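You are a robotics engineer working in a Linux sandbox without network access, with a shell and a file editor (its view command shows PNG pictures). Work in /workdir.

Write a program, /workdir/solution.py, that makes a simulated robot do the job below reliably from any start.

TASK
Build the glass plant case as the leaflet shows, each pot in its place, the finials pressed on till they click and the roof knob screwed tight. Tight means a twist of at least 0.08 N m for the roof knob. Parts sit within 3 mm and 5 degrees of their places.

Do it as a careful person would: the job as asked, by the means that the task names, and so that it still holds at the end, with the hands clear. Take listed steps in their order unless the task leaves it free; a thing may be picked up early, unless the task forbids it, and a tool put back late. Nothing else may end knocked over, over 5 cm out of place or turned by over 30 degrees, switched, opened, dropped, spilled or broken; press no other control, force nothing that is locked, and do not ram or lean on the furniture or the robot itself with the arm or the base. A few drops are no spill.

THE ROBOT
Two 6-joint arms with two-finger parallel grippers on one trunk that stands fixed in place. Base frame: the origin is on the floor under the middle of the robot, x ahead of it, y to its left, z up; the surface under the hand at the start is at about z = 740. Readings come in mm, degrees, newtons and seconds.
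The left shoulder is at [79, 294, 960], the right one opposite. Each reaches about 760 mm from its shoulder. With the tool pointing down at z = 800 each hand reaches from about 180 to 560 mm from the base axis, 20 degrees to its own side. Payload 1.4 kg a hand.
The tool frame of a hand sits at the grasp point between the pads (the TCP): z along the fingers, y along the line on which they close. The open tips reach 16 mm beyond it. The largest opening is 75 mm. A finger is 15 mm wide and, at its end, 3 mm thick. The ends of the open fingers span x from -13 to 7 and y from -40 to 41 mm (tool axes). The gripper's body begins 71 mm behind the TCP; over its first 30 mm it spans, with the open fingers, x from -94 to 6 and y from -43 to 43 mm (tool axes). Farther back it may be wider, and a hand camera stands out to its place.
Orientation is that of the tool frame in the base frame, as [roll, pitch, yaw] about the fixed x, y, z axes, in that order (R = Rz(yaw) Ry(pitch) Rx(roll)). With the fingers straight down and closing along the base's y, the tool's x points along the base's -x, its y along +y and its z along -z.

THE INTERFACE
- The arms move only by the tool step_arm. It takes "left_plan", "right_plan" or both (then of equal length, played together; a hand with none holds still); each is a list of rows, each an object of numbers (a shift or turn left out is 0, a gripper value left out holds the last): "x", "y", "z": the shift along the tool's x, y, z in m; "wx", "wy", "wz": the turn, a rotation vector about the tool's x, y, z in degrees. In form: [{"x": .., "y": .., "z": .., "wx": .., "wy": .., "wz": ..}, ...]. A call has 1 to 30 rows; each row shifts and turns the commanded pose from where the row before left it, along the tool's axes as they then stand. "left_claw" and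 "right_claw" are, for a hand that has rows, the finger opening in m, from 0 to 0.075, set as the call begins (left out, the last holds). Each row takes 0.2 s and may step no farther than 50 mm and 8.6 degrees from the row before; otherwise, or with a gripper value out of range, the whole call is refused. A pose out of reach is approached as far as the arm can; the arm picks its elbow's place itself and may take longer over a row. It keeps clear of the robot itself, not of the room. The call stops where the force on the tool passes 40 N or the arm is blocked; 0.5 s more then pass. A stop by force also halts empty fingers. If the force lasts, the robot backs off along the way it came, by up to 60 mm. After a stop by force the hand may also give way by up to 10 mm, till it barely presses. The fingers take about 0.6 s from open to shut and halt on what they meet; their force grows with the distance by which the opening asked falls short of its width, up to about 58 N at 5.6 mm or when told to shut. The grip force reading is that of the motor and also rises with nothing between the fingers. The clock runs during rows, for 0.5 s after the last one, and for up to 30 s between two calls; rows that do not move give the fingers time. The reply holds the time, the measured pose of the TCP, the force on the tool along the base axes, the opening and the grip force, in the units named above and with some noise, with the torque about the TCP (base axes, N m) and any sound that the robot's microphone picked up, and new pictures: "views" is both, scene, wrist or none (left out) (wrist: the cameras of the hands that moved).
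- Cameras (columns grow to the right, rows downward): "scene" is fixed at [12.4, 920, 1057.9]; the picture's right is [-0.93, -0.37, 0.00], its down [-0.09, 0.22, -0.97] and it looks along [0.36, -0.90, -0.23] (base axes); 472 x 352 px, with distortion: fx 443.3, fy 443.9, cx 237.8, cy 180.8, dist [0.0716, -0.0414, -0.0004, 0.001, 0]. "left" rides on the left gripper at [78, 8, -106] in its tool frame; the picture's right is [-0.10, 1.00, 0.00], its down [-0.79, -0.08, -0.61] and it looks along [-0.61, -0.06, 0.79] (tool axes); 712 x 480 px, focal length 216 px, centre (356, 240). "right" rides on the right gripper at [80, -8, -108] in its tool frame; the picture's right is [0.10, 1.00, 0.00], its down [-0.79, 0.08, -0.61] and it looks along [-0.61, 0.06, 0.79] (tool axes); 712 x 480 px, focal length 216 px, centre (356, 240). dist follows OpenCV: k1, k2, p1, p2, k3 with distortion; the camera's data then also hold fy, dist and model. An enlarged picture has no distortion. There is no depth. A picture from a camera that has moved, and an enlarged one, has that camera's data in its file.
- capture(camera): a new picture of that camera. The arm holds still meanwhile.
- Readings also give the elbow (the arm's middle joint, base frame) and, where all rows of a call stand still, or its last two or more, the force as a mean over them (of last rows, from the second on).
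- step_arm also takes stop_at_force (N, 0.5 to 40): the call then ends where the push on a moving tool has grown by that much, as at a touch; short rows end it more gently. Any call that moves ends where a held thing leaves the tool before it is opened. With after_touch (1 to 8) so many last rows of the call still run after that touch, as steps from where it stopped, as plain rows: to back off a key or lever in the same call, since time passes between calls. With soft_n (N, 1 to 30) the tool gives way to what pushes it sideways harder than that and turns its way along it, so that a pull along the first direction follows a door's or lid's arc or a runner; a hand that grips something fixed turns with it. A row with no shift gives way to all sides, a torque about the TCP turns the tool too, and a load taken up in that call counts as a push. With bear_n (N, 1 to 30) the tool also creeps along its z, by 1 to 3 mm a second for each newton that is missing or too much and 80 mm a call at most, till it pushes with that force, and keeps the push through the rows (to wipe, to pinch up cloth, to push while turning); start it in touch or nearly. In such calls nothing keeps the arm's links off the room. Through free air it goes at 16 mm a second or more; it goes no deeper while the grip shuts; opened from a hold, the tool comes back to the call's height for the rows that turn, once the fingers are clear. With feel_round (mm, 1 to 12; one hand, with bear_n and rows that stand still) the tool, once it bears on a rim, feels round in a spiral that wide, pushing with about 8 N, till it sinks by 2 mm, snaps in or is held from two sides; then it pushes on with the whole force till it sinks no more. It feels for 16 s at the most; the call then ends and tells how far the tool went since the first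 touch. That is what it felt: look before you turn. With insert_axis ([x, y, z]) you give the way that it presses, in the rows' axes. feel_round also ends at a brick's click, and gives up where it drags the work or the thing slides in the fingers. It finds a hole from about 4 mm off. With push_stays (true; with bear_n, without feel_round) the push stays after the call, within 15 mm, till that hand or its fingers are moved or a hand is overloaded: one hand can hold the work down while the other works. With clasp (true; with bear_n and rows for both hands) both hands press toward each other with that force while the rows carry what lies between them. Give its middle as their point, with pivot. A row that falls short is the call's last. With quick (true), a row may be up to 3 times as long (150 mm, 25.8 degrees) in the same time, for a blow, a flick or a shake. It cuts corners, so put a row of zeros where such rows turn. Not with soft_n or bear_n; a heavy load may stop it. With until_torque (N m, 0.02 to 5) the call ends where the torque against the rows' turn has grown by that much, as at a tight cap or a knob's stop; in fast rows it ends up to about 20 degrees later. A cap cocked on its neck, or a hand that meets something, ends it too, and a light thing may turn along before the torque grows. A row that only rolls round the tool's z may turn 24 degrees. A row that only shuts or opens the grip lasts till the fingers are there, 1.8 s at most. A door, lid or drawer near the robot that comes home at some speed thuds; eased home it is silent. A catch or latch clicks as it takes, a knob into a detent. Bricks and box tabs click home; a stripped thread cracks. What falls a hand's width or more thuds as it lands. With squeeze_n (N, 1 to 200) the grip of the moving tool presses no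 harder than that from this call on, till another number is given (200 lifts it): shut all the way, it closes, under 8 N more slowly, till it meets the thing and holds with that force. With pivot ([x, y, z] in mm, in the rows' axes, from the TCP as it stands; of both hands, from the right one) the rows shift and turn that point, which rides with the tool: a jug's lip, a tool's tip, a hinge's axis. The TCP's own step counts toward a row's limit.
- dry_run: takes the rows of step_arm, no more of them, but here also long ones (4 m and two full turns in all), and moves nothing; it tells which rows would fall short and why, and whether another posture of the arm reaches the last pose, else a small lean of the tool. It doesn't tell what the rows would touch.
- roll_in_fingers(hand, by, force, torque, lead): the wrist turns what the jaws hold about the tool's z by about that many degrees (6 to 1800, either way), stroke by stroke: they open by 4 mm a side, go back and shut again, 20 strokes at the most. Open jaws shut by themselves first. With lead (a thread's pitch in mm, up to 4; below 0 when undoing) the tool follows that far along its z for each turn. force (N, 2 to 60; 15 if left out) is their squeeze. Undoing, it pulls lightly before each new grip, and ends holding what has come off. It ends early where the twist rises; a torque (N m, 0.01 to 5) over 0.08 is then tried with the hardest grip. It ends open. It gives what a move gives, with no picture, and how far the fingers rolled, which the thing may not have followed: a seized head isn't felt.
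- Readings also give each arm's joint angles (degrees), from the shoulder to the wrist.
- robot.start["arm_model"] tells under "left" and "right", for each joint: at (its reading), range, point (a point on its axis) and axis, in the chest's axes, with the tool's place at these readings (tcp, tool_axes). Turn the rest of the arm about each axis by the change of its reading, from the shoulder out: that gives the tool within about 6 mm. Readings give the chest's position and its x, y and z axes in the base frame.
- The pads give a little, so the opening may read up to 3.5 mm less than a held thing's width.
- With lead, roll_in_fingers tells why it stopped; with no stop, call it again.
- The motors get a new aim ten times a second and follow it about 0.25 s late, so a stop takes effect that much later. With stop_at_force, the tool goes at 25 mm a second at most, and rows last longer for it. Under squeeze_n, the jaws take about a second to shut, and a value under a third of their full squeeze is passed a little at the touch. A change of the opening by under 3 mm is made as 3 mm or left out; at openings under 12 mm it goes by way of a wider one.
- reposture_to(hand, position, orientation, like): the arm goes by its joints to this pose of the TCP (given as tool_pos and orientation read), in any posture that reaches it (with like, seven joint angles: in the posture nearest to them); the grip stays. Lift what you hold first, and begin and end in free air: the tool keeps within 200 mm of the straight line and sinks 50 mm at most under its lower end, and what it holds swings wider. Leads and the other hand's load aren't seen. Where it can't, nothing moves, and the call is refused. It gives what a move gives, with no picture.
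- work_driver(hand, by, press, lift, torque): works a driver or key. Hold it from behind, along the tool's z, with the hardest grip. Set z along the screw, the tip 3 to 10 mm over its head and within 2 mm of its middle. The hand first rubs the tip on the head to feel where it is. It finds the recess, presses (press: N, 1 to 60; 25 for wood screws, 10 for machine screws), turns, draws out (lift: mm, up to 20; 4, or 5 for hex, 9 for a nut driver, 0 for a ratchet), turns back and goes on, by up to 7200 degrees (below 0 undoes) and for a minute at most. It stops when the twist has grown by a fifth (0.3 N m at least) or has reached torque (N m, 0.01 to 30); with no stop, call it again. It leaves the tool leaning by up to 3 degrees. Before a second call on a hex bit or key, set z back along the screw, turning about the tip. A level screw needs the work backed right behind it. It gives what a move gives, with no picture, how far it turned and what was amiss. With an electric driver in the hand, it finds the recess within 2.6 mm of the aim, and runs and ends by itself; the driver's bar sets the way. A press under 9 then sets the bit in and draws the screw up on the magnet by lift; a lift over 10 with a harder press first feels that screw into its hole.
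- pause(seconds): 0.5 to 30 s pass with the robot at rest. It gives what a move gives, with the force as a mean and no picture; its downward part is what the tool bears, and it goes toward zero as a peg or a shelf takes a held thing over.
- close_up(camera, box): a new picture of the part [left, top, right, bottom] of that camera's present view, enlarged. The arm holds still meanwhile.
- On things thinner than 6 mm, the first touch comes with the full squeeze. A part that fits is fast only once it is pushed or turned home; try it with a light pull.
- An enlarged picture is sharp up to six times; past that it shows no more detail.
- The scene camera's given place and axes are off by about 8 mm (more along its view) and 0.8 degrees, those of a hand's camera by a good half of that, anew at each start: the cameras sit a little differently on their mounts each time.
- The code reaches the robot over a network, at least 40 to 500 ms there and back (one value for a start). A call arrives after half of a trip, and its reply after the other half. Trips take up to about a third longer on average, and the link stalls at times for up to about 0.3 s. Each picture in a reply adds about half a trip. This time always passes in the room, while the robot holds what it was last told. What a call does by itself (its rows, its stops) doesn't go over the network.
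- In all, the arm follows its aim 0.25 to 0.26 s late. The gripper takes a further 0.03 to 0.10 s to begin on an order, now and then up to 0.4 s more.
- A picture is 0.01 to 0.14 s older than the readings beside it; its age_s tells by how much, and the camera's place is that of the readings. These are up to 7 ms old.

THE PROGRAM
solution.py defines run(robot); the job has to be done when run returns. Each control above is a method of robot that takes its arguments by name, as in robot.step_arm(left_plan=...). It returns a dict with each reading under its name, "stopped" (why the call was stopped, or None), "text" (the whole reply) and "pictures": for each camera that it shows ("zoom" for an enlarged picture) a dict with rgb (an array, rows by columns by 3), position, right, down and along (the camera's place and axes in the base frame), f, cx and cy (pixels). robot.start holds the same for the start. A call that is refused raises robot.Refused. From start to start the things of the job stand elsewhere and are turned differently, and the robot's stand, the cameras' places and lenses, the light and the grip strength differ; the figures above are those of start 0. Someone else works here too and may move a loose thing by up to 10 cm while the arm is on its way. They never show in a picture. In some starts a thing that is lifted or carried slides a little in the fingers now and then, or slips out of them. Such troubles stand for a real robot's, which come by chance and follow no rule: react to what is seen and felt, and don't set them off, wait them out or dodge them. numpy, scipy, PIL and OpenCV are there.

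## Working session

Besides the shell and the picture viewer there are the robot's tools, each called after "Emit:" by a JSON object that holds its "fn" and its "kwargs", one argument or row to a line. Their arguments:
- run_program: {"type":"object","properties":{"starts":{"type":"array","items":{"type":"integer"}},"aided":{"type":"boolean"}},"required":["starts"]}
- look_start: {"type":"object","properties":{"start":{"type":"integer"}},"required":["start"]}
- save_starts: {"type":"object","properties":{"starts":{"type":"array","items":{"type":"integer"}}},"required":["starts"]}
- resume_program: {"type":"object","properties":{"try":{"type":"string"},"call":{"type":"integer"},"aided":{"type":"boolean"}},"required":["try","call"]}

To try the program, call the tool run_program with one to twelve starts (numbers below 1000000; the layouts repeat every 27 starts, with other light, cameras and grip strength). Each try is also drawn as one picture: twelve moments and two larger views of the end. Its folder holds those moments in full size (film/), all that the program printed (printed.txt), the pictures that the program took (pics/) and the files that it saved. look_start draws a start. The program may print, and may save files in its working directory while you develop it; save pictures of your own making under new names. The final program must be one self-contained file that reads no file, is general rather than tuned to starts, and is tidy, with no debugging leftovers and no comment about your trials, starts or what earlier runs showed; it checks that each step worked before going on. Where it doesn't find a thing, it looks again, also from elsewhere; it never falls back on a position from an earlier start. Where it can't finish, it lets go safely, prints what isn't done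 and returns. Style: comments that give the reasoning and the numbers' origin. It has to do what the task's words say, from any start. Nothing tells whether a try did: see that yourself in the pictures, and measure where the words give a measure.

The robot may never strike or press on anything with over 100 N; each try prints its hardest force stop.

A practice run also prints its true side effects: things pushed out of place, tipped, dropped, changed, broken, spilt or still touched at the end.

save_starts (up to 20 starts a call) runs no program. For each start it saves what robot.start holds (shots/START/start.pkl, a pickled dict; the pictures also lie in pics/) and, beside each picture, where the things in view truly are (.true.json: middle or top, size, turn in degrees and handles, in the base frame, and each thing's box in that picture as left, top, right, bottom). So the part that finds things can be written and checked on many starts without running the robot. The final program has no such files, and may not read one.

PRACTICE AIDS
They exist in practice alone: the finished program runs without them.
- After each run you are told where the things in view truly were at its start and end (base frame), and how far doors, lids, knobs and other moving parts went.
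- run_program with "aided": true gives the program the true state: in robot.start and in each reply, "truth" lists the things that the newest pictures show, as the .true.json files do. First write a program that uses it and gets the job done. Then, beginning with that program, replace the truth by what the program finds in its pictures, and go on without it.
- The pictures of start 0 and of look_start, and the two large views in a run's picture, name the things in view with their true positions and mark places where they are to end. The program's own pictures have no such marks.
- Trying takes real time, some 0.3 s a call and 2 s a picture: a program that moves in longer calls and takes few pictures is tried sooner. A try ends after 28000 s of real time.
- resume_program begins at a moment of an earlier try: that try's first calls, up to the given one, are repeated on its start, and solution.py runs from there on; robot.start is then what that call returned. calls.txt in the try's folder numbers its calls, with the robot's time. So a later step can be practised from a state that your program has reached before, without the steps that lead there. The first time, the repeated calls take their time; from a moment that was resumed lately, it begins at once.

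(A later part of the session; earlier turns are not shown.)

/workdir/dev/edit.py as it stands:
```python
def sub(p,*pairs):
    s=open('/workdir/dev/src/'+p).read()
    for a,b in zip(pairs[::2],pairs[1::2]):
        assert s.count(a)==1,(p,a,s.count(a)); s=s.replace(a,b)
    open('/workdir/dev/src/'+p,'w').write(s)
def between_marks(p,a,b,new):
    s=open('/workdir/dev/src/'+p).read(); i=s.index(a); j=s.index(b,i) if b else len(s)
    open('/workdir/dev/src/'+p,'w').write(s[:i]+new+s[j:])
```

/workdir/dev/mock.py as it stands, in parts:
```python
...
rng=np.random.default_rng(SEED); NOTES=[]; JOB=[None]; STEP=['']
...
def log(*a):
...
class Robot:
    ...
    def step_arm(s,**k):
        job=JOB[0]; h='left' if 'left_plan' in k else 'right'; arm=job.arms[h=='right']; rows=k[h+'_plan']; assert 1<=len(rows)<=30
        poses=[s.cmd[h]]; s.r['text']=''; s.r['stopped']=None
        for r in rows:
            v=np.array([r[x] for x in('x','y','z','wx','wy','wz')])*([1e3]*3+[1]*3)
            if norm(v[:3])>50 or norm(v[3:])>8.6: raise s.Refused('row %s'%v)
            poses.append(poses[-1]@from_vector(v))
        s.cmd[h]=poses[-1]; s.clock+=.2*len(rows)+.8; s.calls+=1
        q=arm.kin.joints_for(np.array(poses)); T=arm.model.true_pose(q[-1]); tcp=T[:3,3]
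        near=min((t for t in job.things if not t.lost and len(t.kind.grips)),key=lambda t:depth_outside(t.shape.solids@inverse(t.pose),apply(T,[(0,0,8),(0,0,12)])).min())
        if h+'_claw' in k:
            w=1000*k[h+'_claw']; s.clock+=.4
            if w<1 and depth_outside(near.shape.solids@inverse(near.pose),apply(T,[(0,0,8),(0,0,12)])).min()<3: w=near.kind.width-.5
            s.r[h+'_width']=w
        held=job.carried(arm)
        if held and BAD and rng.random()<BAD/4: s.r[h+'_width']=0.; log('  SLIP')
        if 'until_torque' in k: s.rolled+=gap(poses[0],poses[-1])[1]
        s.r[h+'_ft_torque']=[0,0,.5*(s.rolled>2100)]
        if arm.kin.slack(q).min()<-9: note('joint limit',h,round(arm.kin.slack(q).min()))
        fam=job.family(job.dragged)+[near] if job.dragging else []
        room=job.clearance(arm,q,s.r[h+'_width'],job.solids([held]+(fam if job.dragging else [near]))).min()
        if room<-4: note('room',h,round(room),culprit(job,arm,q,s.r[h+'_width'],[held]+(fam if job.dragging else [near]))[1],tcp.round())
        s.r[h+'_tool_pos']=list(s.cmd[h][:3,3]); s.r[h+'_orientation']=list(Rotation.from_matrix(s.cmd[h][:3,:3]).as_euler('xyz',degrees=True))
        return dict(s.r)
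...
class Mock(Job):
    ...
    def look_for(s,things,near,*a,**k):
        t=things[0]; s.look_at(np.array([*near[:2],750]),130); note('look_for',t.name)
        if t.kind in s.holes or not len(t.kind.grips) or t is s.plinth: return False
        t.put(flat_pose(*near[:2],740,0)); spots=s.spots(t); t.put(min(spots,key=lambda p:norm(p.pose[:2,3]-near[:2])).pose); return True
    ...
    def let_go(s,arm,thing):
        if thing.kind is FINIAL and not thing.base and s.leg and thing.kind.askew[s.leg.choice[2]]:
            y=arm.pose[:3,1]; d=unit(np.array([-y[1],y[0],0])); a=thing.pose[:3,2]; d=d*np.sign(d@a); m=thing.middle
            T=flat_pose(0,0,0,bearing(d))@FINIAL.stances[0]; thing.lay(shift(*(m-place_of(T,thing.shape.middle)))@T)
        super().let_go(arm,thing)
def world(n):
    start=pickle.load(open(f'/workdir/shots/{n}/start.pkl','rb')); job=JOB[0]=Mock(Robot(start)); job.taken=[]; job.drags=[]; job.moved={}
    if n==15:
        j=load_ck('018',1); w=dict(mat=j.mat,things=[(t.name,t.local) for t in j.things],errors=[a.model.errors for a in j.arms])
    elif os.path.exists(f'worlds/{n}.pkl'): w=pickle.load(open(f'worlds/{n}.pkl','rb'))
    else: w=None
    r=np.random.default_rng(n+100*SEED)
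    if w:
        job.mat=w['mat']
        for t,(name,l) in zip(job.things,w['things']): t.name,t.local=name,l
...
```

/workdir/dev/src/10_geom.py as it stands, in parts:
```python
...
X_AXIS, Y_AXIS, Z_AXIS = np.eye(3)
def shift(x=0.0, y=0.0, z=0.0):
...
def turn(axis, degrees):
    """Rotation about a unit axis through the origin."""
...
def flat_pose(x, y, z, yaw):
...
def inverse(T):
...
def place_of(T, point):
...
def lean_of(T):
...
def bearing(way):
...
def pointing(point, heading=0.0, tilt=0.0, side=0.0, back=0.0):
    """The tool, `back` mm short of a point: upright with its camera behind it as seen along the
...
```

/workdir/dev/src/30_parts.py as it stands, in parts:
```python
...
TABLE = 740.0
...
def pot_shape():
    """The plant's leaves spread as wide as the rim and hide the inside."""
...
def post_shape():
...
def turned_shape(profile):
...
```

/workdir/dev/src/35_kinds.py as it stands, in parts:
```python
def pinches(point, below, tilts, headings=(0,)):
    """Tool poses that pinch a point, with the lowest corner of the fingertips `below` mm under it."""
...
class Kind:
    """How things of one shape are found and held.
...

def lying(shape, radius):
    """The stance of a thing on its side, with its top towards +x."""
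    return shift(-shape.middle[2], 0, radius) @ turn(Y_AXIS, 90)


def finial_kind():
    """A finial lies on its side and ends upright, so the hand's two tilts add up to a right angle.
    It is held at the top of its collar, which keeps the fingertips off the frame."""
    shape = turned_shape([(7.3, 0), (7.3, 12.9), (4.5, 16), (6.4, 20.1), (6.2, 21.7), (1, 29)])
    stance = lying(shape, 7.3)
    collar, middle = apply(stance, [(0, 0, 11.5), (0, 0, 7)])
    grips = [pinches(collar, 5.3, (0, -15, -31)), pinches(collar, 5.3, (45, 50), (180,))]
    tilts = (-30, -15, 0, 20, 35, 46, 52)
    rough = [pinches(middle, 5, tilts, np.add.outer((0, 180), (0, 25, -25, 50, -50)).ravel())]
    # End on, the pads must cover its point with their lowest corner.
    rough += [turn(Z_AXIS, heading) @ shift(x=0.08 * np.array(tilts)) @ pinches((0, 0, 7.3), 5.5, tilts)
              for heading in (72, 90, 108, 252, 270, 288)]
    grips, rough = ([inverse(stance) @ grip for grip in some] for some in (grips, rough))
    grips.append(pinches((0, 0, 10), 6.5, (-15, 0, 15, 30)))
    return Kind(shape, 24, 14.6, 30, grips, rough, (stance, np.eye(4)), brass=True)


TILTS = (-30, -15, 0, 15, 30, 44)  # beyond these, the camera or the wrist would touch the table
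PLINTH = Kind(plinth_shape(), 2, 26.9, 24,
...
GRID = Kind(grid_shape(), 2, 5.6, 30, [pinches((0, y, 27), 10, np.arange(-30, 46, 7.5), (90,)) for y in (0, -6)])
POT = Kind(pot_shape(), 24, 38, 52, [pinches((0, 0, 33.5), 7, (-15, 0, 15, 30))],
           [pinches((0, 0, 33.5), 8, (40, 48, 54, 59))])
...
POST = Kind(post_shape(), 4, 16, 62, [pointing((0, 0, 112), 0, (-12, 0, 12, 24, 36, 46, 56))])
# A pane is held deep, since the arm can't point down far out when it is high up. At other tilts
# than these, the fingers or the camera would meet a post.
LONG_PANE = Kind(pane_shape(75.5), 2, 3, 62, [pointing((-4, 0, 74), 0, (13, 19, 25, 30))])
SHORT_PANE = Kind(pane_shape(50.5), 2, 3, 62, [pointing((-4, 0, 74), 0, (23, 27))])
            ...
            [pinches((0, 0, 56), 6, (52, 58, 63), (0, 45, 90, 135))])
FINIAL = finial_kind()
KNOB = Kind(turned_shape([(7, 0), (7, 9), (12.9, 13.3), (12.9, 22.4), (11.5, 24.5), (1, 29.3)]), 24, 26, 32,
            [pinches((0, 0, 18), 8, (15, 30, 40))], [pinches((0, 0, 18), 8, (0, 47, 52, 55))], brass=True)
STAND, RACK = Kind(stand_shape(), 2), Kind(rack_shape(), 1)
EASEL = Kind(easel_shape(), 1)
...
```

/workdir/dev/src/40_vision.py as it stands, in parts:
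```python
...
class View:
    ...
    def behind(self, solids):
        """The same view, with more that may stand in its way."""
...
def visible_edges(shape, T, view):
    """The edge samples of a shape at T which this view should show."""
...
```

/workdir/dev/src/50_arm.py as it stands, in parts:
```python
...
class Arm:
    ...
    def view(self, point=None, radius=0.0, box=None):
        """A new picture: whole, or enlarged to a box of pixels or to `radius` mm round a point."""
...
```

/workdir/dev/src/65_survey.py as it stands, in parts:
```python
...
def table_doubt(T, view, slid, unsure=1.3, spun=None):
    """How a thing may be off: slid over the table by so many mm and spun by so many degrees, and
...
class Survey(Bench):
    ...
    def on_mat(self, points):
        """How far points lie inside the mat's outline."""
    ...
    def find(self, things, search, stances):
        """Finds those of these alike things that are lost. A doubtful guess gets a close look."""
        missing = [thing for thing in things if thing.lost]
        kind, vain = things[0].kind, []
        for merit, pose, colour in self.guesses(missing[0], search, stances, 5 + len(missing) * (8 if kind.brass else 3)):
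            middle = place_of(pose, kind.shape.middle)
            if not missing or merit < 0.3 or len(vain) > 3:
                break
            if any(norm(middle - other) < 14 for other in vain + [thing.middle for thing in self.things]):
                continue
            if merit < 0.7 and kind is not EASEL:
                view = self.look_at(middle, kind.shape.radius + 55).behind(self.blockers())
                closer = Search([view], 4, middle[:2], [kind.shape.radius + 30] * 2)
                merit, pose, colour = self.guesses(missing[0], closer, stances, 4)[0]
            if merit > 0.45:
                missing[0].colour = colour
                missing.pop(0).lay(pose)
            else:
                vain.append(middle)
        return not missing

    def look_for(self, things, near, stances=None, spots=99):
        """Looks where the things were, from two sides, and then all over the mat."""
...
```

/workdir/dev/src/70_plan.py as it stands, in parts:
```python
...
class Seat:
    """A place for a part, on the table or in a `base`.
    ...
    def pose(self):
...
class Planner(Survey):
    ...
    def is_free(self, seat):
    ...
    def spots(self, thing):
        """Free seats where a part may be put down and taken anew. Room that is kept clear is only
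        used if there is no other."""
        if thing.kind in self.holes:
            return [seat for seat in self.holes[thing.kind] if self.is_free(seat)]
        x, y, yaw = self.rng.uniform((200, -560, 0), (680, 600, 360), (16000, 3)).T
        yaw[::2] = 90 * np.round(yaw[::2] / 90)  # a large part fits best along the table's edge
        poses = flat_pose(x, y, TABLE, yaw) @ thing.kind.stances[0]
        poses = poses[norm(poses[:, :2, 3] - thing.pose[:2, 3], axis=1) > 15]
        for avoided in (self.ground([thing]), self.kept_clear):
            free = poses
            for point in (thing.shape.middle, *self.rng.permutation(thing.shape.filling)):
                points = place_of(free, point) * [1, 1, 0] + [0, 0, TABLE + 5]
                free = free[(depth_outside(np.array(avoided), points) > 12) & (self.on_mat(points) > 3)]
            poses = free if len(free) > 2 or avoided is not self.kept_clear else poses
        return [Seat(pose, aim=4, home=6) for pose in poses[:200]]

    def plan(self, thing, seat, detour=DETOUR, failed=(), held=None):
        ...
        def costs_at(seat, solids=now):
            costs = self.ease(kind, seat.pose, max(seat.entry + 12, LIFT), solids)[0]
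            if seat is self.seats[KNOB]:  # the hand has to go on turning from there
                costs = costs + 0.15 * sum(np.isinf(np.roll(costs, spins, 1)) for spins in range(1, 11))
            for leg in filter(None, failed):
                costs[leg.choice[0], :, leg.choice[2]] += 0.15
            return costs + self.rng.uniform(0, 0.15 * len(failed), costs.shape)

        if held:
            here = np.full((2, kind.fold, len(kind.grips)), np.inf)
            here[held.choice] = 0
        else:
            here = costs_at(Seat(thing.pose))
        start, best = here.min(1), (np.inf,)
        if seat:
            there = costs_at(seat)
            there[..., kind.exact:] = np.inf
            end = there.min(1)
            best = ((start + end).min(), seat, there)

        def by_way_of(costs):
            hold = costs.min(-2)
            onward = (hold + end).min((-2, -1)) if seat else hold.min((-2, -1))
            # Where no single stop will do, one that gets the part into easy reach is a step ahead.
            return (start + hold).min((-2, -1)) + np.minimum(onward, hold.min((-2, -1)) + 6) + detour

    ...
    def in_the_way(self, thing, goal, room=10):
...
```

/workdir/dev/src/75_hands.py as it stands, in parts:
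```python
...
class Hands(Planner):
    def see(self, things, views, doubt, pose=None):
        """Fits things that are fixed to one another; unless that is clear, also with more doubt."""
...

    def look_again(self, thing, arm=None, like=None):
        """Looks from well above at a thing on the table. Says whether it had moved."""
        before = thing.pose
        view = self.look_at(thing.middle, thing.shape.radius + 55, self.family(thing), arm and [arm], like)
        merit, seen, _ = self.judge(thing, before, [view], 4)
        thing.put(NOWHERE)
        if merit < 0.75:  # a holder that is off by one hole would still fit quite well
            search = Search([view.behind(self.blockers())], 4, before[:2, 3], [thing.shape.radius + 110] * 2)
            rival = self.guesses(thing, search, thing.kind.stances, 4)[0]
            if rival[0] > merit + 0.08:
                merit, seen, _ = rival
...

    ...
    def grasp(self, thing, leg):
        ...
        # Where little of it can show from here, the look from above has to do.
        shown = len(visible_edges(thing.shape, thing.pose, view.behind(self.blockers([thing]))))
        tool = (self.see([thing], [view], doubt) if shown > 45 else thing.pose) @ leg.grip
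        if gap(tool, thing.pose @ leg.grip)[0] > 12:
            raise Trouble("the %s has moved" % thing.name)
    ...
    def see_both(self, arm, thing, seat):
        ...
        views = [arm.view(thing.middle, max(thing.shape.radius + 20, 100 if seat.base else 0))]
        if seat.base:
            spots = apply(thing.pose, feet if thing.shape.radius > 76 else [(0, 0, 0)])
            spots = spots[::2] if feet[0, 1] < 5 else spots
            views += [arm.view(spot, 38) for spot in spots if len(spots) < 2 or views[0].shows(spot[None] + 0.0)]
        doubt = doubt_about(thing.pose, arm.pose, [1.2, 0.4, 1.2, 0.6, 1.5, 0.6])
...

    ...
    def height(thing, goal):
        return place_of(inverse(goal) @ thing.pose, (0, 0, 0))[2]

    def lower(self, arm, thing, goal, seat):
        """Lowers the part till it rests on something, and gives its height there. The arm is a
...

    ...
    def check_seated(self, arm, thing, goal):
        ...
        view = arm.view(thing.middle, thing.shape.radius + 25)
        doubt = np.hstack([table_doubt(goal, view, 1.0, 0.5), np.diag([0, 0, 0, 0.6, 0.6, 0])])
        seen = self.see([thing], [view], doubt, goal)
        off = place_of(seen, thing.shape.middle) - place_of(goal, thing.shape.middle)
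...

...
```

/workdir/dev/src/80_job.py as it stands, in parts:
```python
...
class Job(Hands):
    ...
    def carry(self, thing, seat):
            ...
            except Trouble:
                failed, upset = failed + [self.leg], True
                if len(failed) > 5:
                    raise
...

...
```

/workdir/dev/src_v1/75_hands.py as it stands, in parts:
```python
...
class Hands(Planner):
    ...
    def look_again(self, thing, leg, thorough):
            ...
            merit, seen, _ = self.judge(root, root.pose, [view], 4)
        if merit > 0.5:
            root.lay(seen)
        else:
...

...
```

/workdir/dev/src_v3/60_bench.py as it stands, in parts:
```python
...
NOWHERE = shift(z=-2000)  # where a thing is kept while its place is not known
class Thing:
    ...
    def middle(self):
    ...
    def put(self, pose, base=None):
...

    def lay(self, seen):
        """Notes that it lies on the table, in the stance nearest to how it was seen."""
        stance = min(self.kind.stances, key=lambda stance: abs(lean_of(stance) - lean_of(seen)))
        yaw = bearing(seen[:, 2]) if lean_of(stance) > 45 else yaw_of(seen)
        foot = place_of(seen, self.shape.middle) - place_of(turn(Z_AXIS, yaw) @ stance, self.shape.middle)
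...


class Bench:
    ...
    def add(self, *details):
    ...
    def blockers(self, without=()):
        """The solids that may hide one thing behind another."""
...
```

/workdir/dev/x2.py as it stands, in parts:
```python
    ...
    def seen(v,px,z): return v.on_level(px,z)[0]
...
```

```bash
cd /workdir; grep -E '^\[(80[6-9]|81[0-4]|88[6-9]|89[0-4]|126[4-9]|127[0-2]) ' runs/040*/trace.txt | sed 's/  */ /g' | cut -c1-120; cd dev; python3 calls.py 040 3 0.6 807-812 887-892 1265-1270 2>&1 | tail -1
```

```text
[806 1626s] look [678. -1. 750.]
[806 1627s] find knob False [0. 0.]
[808 1630s] look [508. 161. 750.]
[808 1631s] judge knob 0.34 [517.9 269.29 741.95] [0.44 0.34 0.22]
[808 1631s] find knob False [0. 0.]
[810 1637s] look [338. 161. 750.]
[810 1637s] judge knob 0.30 [226.9 93.75 740.14] [0.51 0.34 0.15]
[810 1637s] judge knob 0.52 [233.55 186.57 738.08] [0.48 0.36 0.15]
[810 1637s] judge knob 0.75 [465.16 228.56 730.73] [0.53 0.36 0.11]
[810 1637s] find knob True [465. 229.]
[810 1637s] leg knob left from [466. 235. 766.] lean 40 to [366. 97. 971.] lean 40 plinth
[813 1647s] look [465. 229. 755.]
[886 1799s] look [ 411. -308. 750.]
[886 1799s] judge knob 0.56 [ 408.83 -311.7 737.78] [0.49 0.38 0.12]
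[888 1802s] look [ 409. -312. 752.]
[888 1802s] judge knob 0.35 [ 409.55 -311.91 738.89] [0.51 0.38 0.11]
[888 1802s] find knob False [0. 0.]
[890 1805s] look [ 338. -326. 750.]
[890 1805s] judge knob 0.64 [ 406.83 -310.8 737. ] [0.45 0.39 0.15]
[890 1805s] judge knob 0.37 [ 228.8 -205.51 739.83] [0.47 0.34 0.17]
[890 1805s] judge knob 0.32 [ 226.48 -256.66 740.47] [0.51 0.34 0.15]
[890 1805s] judge knob 0.33 [ 225.5 -364.98 740.89] [0.52 0.35 0.13]
[890 1805s] judge knob 0.71 [ 229.08 -173.91 742.36] [0.47 0.36 0.17]
[890 1805s] judge knob 0.67 [ 229.35 -172.33 737.57] [0.47 0.36 0.17]
[890 1805s] judge knob 0.34 [ 214.82 -289.12 739.1 ] [0.5 0.34 0.16]
[890 1805s] find knob True [ 229. -174.]
[890 1806s] leg knob left from [ 235. -171. 766.] lean 40 to [366. 97. 971.] lean 40 plinth
[893 1817s] look [ 229. -174. 755.]
[893 1817s] judge knob 0.31 [ 232.84 -277.77 732.47] [0.51 0.37 0.12]
[1264 2558s] look [ 678. -326. 750.]
[1264 2559s] find knob False [0. 0.]
[1264 2559s] TROUBLE the knob was not found
[1266 2562s] look [372. 100. 750.]
[1266 2562s] judge knob 0.46 [239.84 88.32 741.61] [0.45 0.35 0.2 ]
[1266 2562s] judge knob 0.52 [530.7 271.93 742.63] [0.45 0.34 0.21]
[1266 2562s] judge knob 0.35 [524.8 264.9 752.45] [0.44 0.34 0.21]
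[1268 2568s] look [240. 88. 756.]
[1268 2568s] judge knob 0.46 [236.17 115.43 744.48] [0.43 0.38 0.19]
[1268 2568s] find knob True [236. 115.]
[1268 2568s] leg knob left from [236. 118. 767.] lean 15 to [370. 99. 971.] lean 15 plinth
[1271 2580s] look [236. 115. 755.]
[1271 2580s] judge knob 0.31 [236.7 72.22 737.41] [0.52 0.34 0.13]
[1271 2580s] judge knob 0.31 [191.54 83.97 744. ] [0.52 0.36 0.12]
```

View /tmp/m.png

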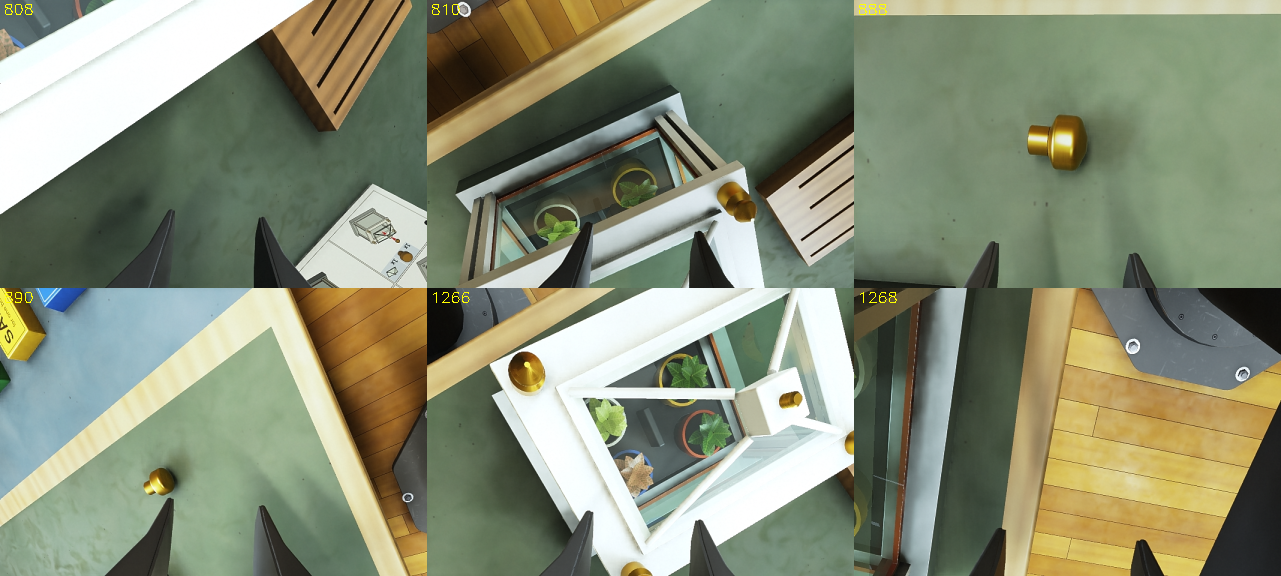

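```bash
cd /workdir/dev; cp -r src src_v4; cat > e1.py <<'EOF'
from edit import *
sub('35_kinds.py','''def lying(shape, radius):
    """The stance of a thing on its side, with its top towards +x."""
    return shift(-shape.middle[2], 0, radius) @ turn(Y_AXIS, 90)
''','''def lying(shape, height, lean=90):
    """The stance of a thing on its side, with its top towards +x and its origin at this height."""
    return shift(-shape.middle[2], 0, height) @ turn(Y_AXIS, lean)


def toppled_grips(stance, z, below, tilts=(-31, -15, 0, 20, 35, 46, 52), headings=(0, 180)):
    """Grips at a point of the axis of a thing that has fallen over. A hand that leans far towards
    its foot can stand it up; the others can lay it down in a better direction for that."""
    return inverse(stance) @ pinches(place_of(stance, (0, 0, z)), below, tilts, headings)
''','''TILTS = (-30,''','''def pot_kind():
    shape = pot_shape()
    fallen = lying(shape, 13.5, 79.6)  # on its foot's edge and its rim's
    return Kind(shape, 24, 38, 52, [pinches((0, 0, 33.5), 7, (-15, 0, 15, 30))],
                [pinches((0, 0, 33.5), 8, (40, 48, 54, 59)), toppled_grips(fallen, 31, 10)], (np.eye(4), fallen))


def post_kind():
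    """With its camera over a post the hand could not see the post's foot, so it leans little that way."""
    shape = post_shape()
    fallen = lying(shape, 8)
    grips = [pointing((0, 0, 112), 0, (-12, 0, 12, 24, 36, 46, 56)), toppled_grips(fallen, 112, 5.5, (-31,), (0,))]
    return Kind(shape, 4, 16, 62, grips, [toppled_grips(fallen, 72, 5.5)], (fallen,))


def knob_kind():
    shape = turned_shape([(7, 0), (7, 9), (12.9, 13.3), (12.9, 22.4), (11.5, 24.5), (1, 29.3)])
    fallen = lying(shape, 12.9)
    return Kind(shape, 24, 26, 32, [pinches((0, 0, 18), 8, (15, 30, 40))],
                [pinches((0, 0, 18), 8, (0, 47, 52, 55)), toppled_grips(fallen, 18, 8)], (np.eye(4), fallen), brass=True)


TILTS = (-30,''')
between_marks('35_kinds.py','POT = Kind(','# A pane is held deep','')
between_marks('35_kinds.py','FINIAL = finial_kind()','STAND, RACK','FINIAL, KNOB, POT, POST = finial_kind(), knob_kind(), pot_kind(), post_kind()\n')
sub('60_bench.py','''    def lay(self, seen):
        """Notes that it lies on the table, in the stance nearest to how it was seen."""
        stance = min(self.kind.stances, key=lambda stance: abs(lean_of(stance) - lean_of(seen)))
''','''    def stance(self, pose):
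        return min(self.kind.stances, key=lambda stance: abs(lean_of(stance) - lean_of(pose)))

    def lay(self, seen):
        """Notes that it lies on the table, in the stance nearest to how it was seen."""
        stance = self.stance(seen)
''')
sub('70_plan.py','''        if thing.kind in self.holes:
            return [seat for seat in self.holes[thing.kind] if self.is_free(seat)]
''','''        holes = [seat for seat in self.holes.get(thing.kind, ()) if self.is_free(seat)]
        if thing.kind in self.holes and lean_of(thing.pose) < 45:
            return holes
''','''        poses = flat_pose(x, y, TABLE, yaw) @ thing.kind.stances[0]
''','''        stances = np.array([thing.kind.stances[0], thing.stance(thing.pose)])
        poses = flat_pose(x, y, TABLE, yaw) @ stances[self.rng.integers(0, 2, len(x))]
''','''        return [Seat(pose, aim=4, home=6) for pose in poses[:200]]
''','''        return holes + [Seat(pose, aim=4, home=6) for pose in poses[:200]]
''','''            for leg in filter(None, failed):
''','''            if seat.base:
                costs[..., kind.exact:] = np.inf
            for leg in filter(None, failed):
''','''            there[..., kind.exact:] = np.inf
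''','')
sub('75_hands.py','''        return place_of(inverse(goal) @ thing.pose, (0, 0, 0))[2]
''','''        return thing.middle[2] - place_of(goal, thing.shape.middle)[2]
''','''        shown = len(visible_edges(thing.shape, thing.pose, view.behind(self.blockers([thing]))))
        tool = (self.see([thing], [view], doubt) if shown > 45 else thing.pose) @ leg.grip
''','''        tool = (self.see([thing], [view], doubt) if self.can_show(view, thing) else thing.pose) @ leg.grip
''','''    def look_again(self, thing''','''    def can_show(self, view, thing):
        return len(visible_edges(thing.shape, thing.pose, view.behind(self.blockers([thing])))) > 45

    def look_again(self, thing''','''        doubt = np.hstack([table_doubt(goal, view, 1.0, 0.5), np.diag([0, 0, 0, 0.6, 0.6, 0])])
''','''        if not self.can_show(view, thing):
            return  # a pane may be hidden by a post; it was felt to be home
        doubt = np.hstack([table_doubt(goal, view, 1.0, 0.5), np.diag([0, 0, 0, 0.6, 0.6, 0])])
''')
sub('65_survey.py','''            if merit > 0.45:
                missing[0].colour''','''            if merit > 0.5:
                missing[0].colour''')
sub('80_job.py','''                failed, upset = failed + [self.leg], True
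''','''                failed, upset = failed + [self.leg] * (3 if thing.lost else 1), True  # two searches at most
''')
EOF
./py e1.py
python3 - <<'EOF'
s=open('/workdir/dev/mock.py').read()
a=s.index("        if t.kind in s.holes or not len"); b=s.index("    def lower(")
s=s[:a]+'''        if t.kind in (LONG_PANE,SHORT_PANE) or not len(t.kind.grips) or t is s.plinth: return False
        for i in range(999):
            t.put(flat_pose(*(near[:2]+rng.normal(0,20+i,2)),740,rng.uniform(0,360))@t.kind.stances[-1 if t.kind is not FINIAL else 0])
            if not s.in_the_way(t,t.pose,3) and s.on_mat(t.middle)>0: break
        log('  FOUND',t.name,t.middle.round(),round(float(bearing(t.pose[:,2])))); return True
    def locate(s,t,seats=()):
        if t in s.fell: s.fell.remove(t); near=t.middle; t.put(NOWHERE); return s.look_for([t],near)
        return super().locate(t,seats)
'''+s[b:]
s=s.replace("job.moved={}","job.moved={}; job.fell=[]; job.dropped=[]")
s=s.replace("        if held and BAD and","        if held and held.name.split()[-1] in OPT.get('drop','') and held not in job.dropped and rng.random()<.3: job.dropped.append(held); job.fell.append(held); s.r[h+'_width']=0.; log('  SLIP')\n        if held and BAD and")
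open('/workdir/dev/mock.py','w').write(s)
EOF
(timeout 550 ./py mock.py drop=post,pot,knob 0 3 5 7 > /tmp/o1 2>&1 &  timeout 550 ./py mock.py drop=post,pot,knob 1 2 6 26 > /tmp/o2 2>&1; wait); cat /tmp/o1 /tmp/o2 | cut -c1-420
```

```text
0 FAIL 11 no hand can carry the post @[ 656. -377.] HERE no reach (best slack -44) THERE 49 in reach, 28 free; r g5 sl36:32 yellow pot r g1 sl20:31 yellow pot l g1 sl15:31 yellow pot | sim 629 pics 97 cpu 40 site [340.  36.] -1 rack 0 drags plin | fin1 gri1 pot14 pos7
3 FAIL 6 no hand can carry the white pot @[223. -48.] HERE 22 in reach, 0 free; r g20 sl30:-9 fix1 r g21 sl29:-9 plinth r g10 sl5:-10 plinth THERE 326 in reach, 34 free; l g1 sl24:8 plinth l g1 sl9:7 grid l g2 sl16:6 blue pot | sim 374 pics 53 cpu 32 site [329.  -7.] 88 rack 0 drags | gri1 pot13
5 FAIL 8 no hand can carry the post @[365. 246.] HERE 5 in reach, 0 free; l g17 sl42:-11 plinth l g18 sl39:-11 plinth l g16 sl21:-11 plinth THERE 33 in reach, 27 free; r g5 sl16:35 orange pot l g6 sl5:34 orange pot l g5 sl32:33 orange pot | sim 561 pics 79 cpu 48 site [360. 132.] 89 rack 0 drags plin | fra1 pot17 gri1 pos1
7 OK | sim 1618 pics 187 cpu 62 site [380.  36.] -170 rack 0 drags plin pane pane | kno6 gri1 pot11 pos12 pan4 fra1 fin7 roo1
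      8:room right -7 fix7 [ 552. -325.  759.] ; 8:room right -6 fix1 [363. 155. 759.]
1 FAIL 9 no hand can carry the post @[ 679. -287.] HERE no reach (best slack -42) THERE 45 in reach, 29 free; l g7 sl15:41 yellow pot r g5 sl57:35 yellow pot r g4 sl53:34 yellow pot | sim 568 pics 84 cpu 53 site [360.  84.] 95 rack 0 drags plin | kno2 pot15 fin1 gri1 pos2
2 FAIL 8 no hand can carry the post @[344. 185.] HERE 16 in reach, 0 free; l g13 sl29:-3 plinth l g14 sl22:-3 plinth l g12 sl36:-3 plinth THERE 22 in reach, 18 free; l g7 sl25:40 pane l g6 sl30:33 orange pot l g4 sl3:33 orange pot | sim 440 pics 68 cpu 34 site [441. 203.] 90 rack 0 drags | fra1 gri1 pot12 kno2 pos1
6 FAIL 3 no hand can carry the orange pot @[428. -63.] HERE 15 in reach, 0 free; l g6 sl10:-2 plinth l g5 sl6:-2 plinth l g7 sl11:-2 plinth THERE 275 in reach, 162 free; l g2 sl42:10 plinth r g2 sl16:10 plinth l g3 sl7:9 plinth | sim 144 pics 26 cpu 26 site [400.  36.] -161 rack 0 drags plin | fra1 pot3 gri1
26 FAIL 4 no hand can carry the blue pot @[591. 528.] HERE no reach (best slack -26) THERE 297 in reach, 169 free; l g2 sl53:10 plinth r g2 sl20:10 plinth l g3 sl14:9 plinth | sim 209 pics 35 cpu 31 site [360. 108.] 85 rack 0 drags plin | kno2 pot5 gri1
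      3:room left -6 yellow pot [329. 505. 769.] ; 3:room left -6 yellow pot [329. 505. 798.]
```

```bash
cd /workdir/dev; cat > e1.py <<'EOF'
from edit import *
sub('35_kinds.py','''    return Kind(shape, 4, 16, 62, grips, [toppled_grips(fallen, 72, 5.5)], (fallen,))
''','''    rough = [toppled_grips(fallen, z, 5.5, (-15, 0, 25, 46), ASKEW) for z in (35, 105)]
    return Kind(shape, 4, 16, 62, grips, rough, (fallen,))
''','''    rough = [pinches(middle, 5, tilts, np.add.outer((0, 180), (0, 25, -25, 50, -50)).ravel())]
''','''    rough = [pinches(middle, 5, tilts, ASKEW)]
''','''def finial_kind():''','''ASKEW = np.add.outer((0, 180), (0, 25, -25, 50, -50)).ravel()  # headings along a lying thing and across it


def finial_kind():''')
EOF
./py e1.py
python3 - <<'EOF'
s=open('/workdir/dev/mock.py').read()
s=s.replace("if thing.kind is FINIAL and not thing.base and s.leg","if thing.kind in (FINIAL,POST) and not thing.base and s.leg").replace("@FINIAL.stances[0]; thing.lay(shift(*(m-place_of(T,thing.shape.middle)))@T)","@thing.kind.stances[0]; g=s.leg.grip[2,3]*(thing.kind is POST) or 14; thing.lay(shift(*(place_of(thing.pose,(0,0,g))-place_of(T,(0,0,g))))@T)")
open('/workdir/dev/mock.py','w').write(s)
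EOF
(timeout 550 ./py mock.py drop=post until=12 0 3 5 7 > /tmp/o1 2>&1 &  timeout 550 ./py mock.py drop=post until=12 1 2 6 26 > /tmp/o2 2>&1; wait); cat /tmp/o1 /tmp/o2 | cut -c1-420
```

```text
0 OK | sim 450 pics 71 cpu 26 site [340.  36.] -1 rack 0 drags plin | fin1 gri1 pot4 pos9 pos~1
      10:room left -6 pane [494.  71. 759.]
3 OK | sim 493 pics 76 cpu 21 site [329.  -7.] 88 rack 0 drags | gri1 pot4 pos12 pos~1
5 FAIL 11 the post could not be brought to its place | sim 709 pics 98 cpu 49 site [360. 132.] 89 rack 0 drags plin | fra1 pot5 gri1 pos17
      11:room left -8 fix1 [330. -27. 759.] ; 11:TROUBLE the post could not be brought to its place
7 OK | sim 539 pics 82 cpu 31 site [380.  36.] -170 rack 0 drags plin | kno1 gri1 pot4 pos12
1 FAIL 10 no hand can carry the post @[ 640. -352.] HERE 8 in reach, 0 free; r g26 sl15:-4 fix7 r g83 sl28:-6 post r g66 sl2:-10 post THERE 83 in reach, 43 free; r g79 sl2:44 finial r g7 sl29:41 blue pot r g64 sl3:36 finial | sim 337 pics 53 cpu 28 site [360.  84.] 95 rack 0 drags plin | kno1 pot5 fin1 gri1 pos3
2 OK | sim 469 pics 71 cpu 25 site [441. 203.] 90 rack 0 drags | fra1 gri1 pot4 kno1 pos9
6 FAIL 11 the plinth is not where it was expected | sim 487 pics 84 cpu 33 site [400.  36.] -161 rack 0 drags plin | fra1 pot5 gri1 pos8
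      11:TROUBLE the plinth is not where it was expected ; 11:TROUBLE the plinth is not where it was expected ; 11:TROUBLE the plinth is not where it was expected ; 11:TROUBLE the plinth is not where it was expected ; 11:TROUBLE the plinth is not where it was expected
26 FAIL 11 the post could not be brought to its place | sim 744 pics 103 cpu 53 site [360. 108.] 85 rack 48 drags plin pane | kno1 pot6 gri1 pos16 pos~3
      11:TROUBLE the post could not be brought to its place
```

```bash
cd /workdir/dev; (./py mock.py v drop=post until=12 5 2>&1 | tail -22 > /tmp/o1 &  ./py mock.py v drop=post until=12 6 2>&1 | tail -22 > /tmp/o2; wait); cat /tmp/o1 /tmp/o2 | cut -c1-160
```

```text
  SLIP
   ## TROUBLE the right hand lost its load
   ## look_for post
  FOUND post [465.  80. 748.] -111
 leg post left from [479. 116. 758.] lean 0 to [343. 333. 758.] lean 0 table
 leg post left from [343. 416. 759.] lean 31 to [403.  51. 866.] lean 59 plinth
STEP 11 the posts 479
 leg post right from [ 486. -283.  857.] lean 12 to [304.  53. 859.] lean 12 plinth
  SLIP
   ## TROUBLE the right hand lost its load
   ## look_for post
  FOUND post [365. -20. 748.] -169
 leg post left from [330. -27. 759.] lean 25 to [351. -45. 759.] lean 25 table
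   ## room left -8 fix1 [330. -27. 759.]
 leg post left from [356. -45. 758.] lean 0 to [357. 504. 758.] lean 0 table
 leg post left from [357. 504. 758.] lean 0 to [303. -31. 758.] lean 0 table
 leg post right from [ 303. -101.  758.] lean 0 to [310. -71. 758.] lean 0 table
 leg post left from [310. -71. 758.] lean 0 to [338. 486. 758.] lean 0 table
 leg post left from [338. 416. 758.] lean 0 to [336. 475. 758.] lean 0 table
 leg post left from [336. 461. 759.] lean 31 to [ 439. -251.  864.] lean 59 post stand
   ## TROUBLE the post could not be brought to its place
5 FAIL 11 the post could not be brought to its place | sim 709 pics 98 cpu 47 site [360. 132.] 89 rack 0 drags plin | fra1 pot5 gri1 pos17
  SLIP
   ## TROUBLE the right hand lost its load
   ## look_for post
  FOUND post [560.  18. 748.] 90
 leg post left from [560.  52. 759.] lean 15 to [336. 267. 759.] lean 15 table
 leg post left from [336. 278. 759.] lean 31 to [483.   6. 866.] lean 59 plinth
STEP 10 the posts 345
 leg post right from [ 489. -309.  857.] lean 24 to [307.  62. 859.] lean 24 plinth
STEP 11 the posts 377
 leg post right from [ 534. -299.  857.] lean 12 to [342. -42. 859.] lean 12 plinth
  SLIP
   ## TROUBLE the right hand lost its load
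   ## look_for post
  FOUND post [285. -26. 748.] 103
 leg post left from [294. -64. 758.] lean 0 to [317. 488. 758.] lean 0 table
 leg post left from [329. 405. 759.] lean 31 to [339. -31. 866.] lean 59 plinth
   ## TROUBLE the plinth is not where it was expected
   ## TROUBLE the plinth is not where it was expected
   ## TROUBLE the plinth is not where it was expected
   ## TROUBLE the plinth is not where it was expected
   ## TROUBLE the plinth is not where it was expected
6 FAIL 11 the plinth is not where it was expected | sim 487 pics 84 cpu 32 site [400.  36.] -161 rack 0 drags plin | fra1 pot5 gri1 pos8
```

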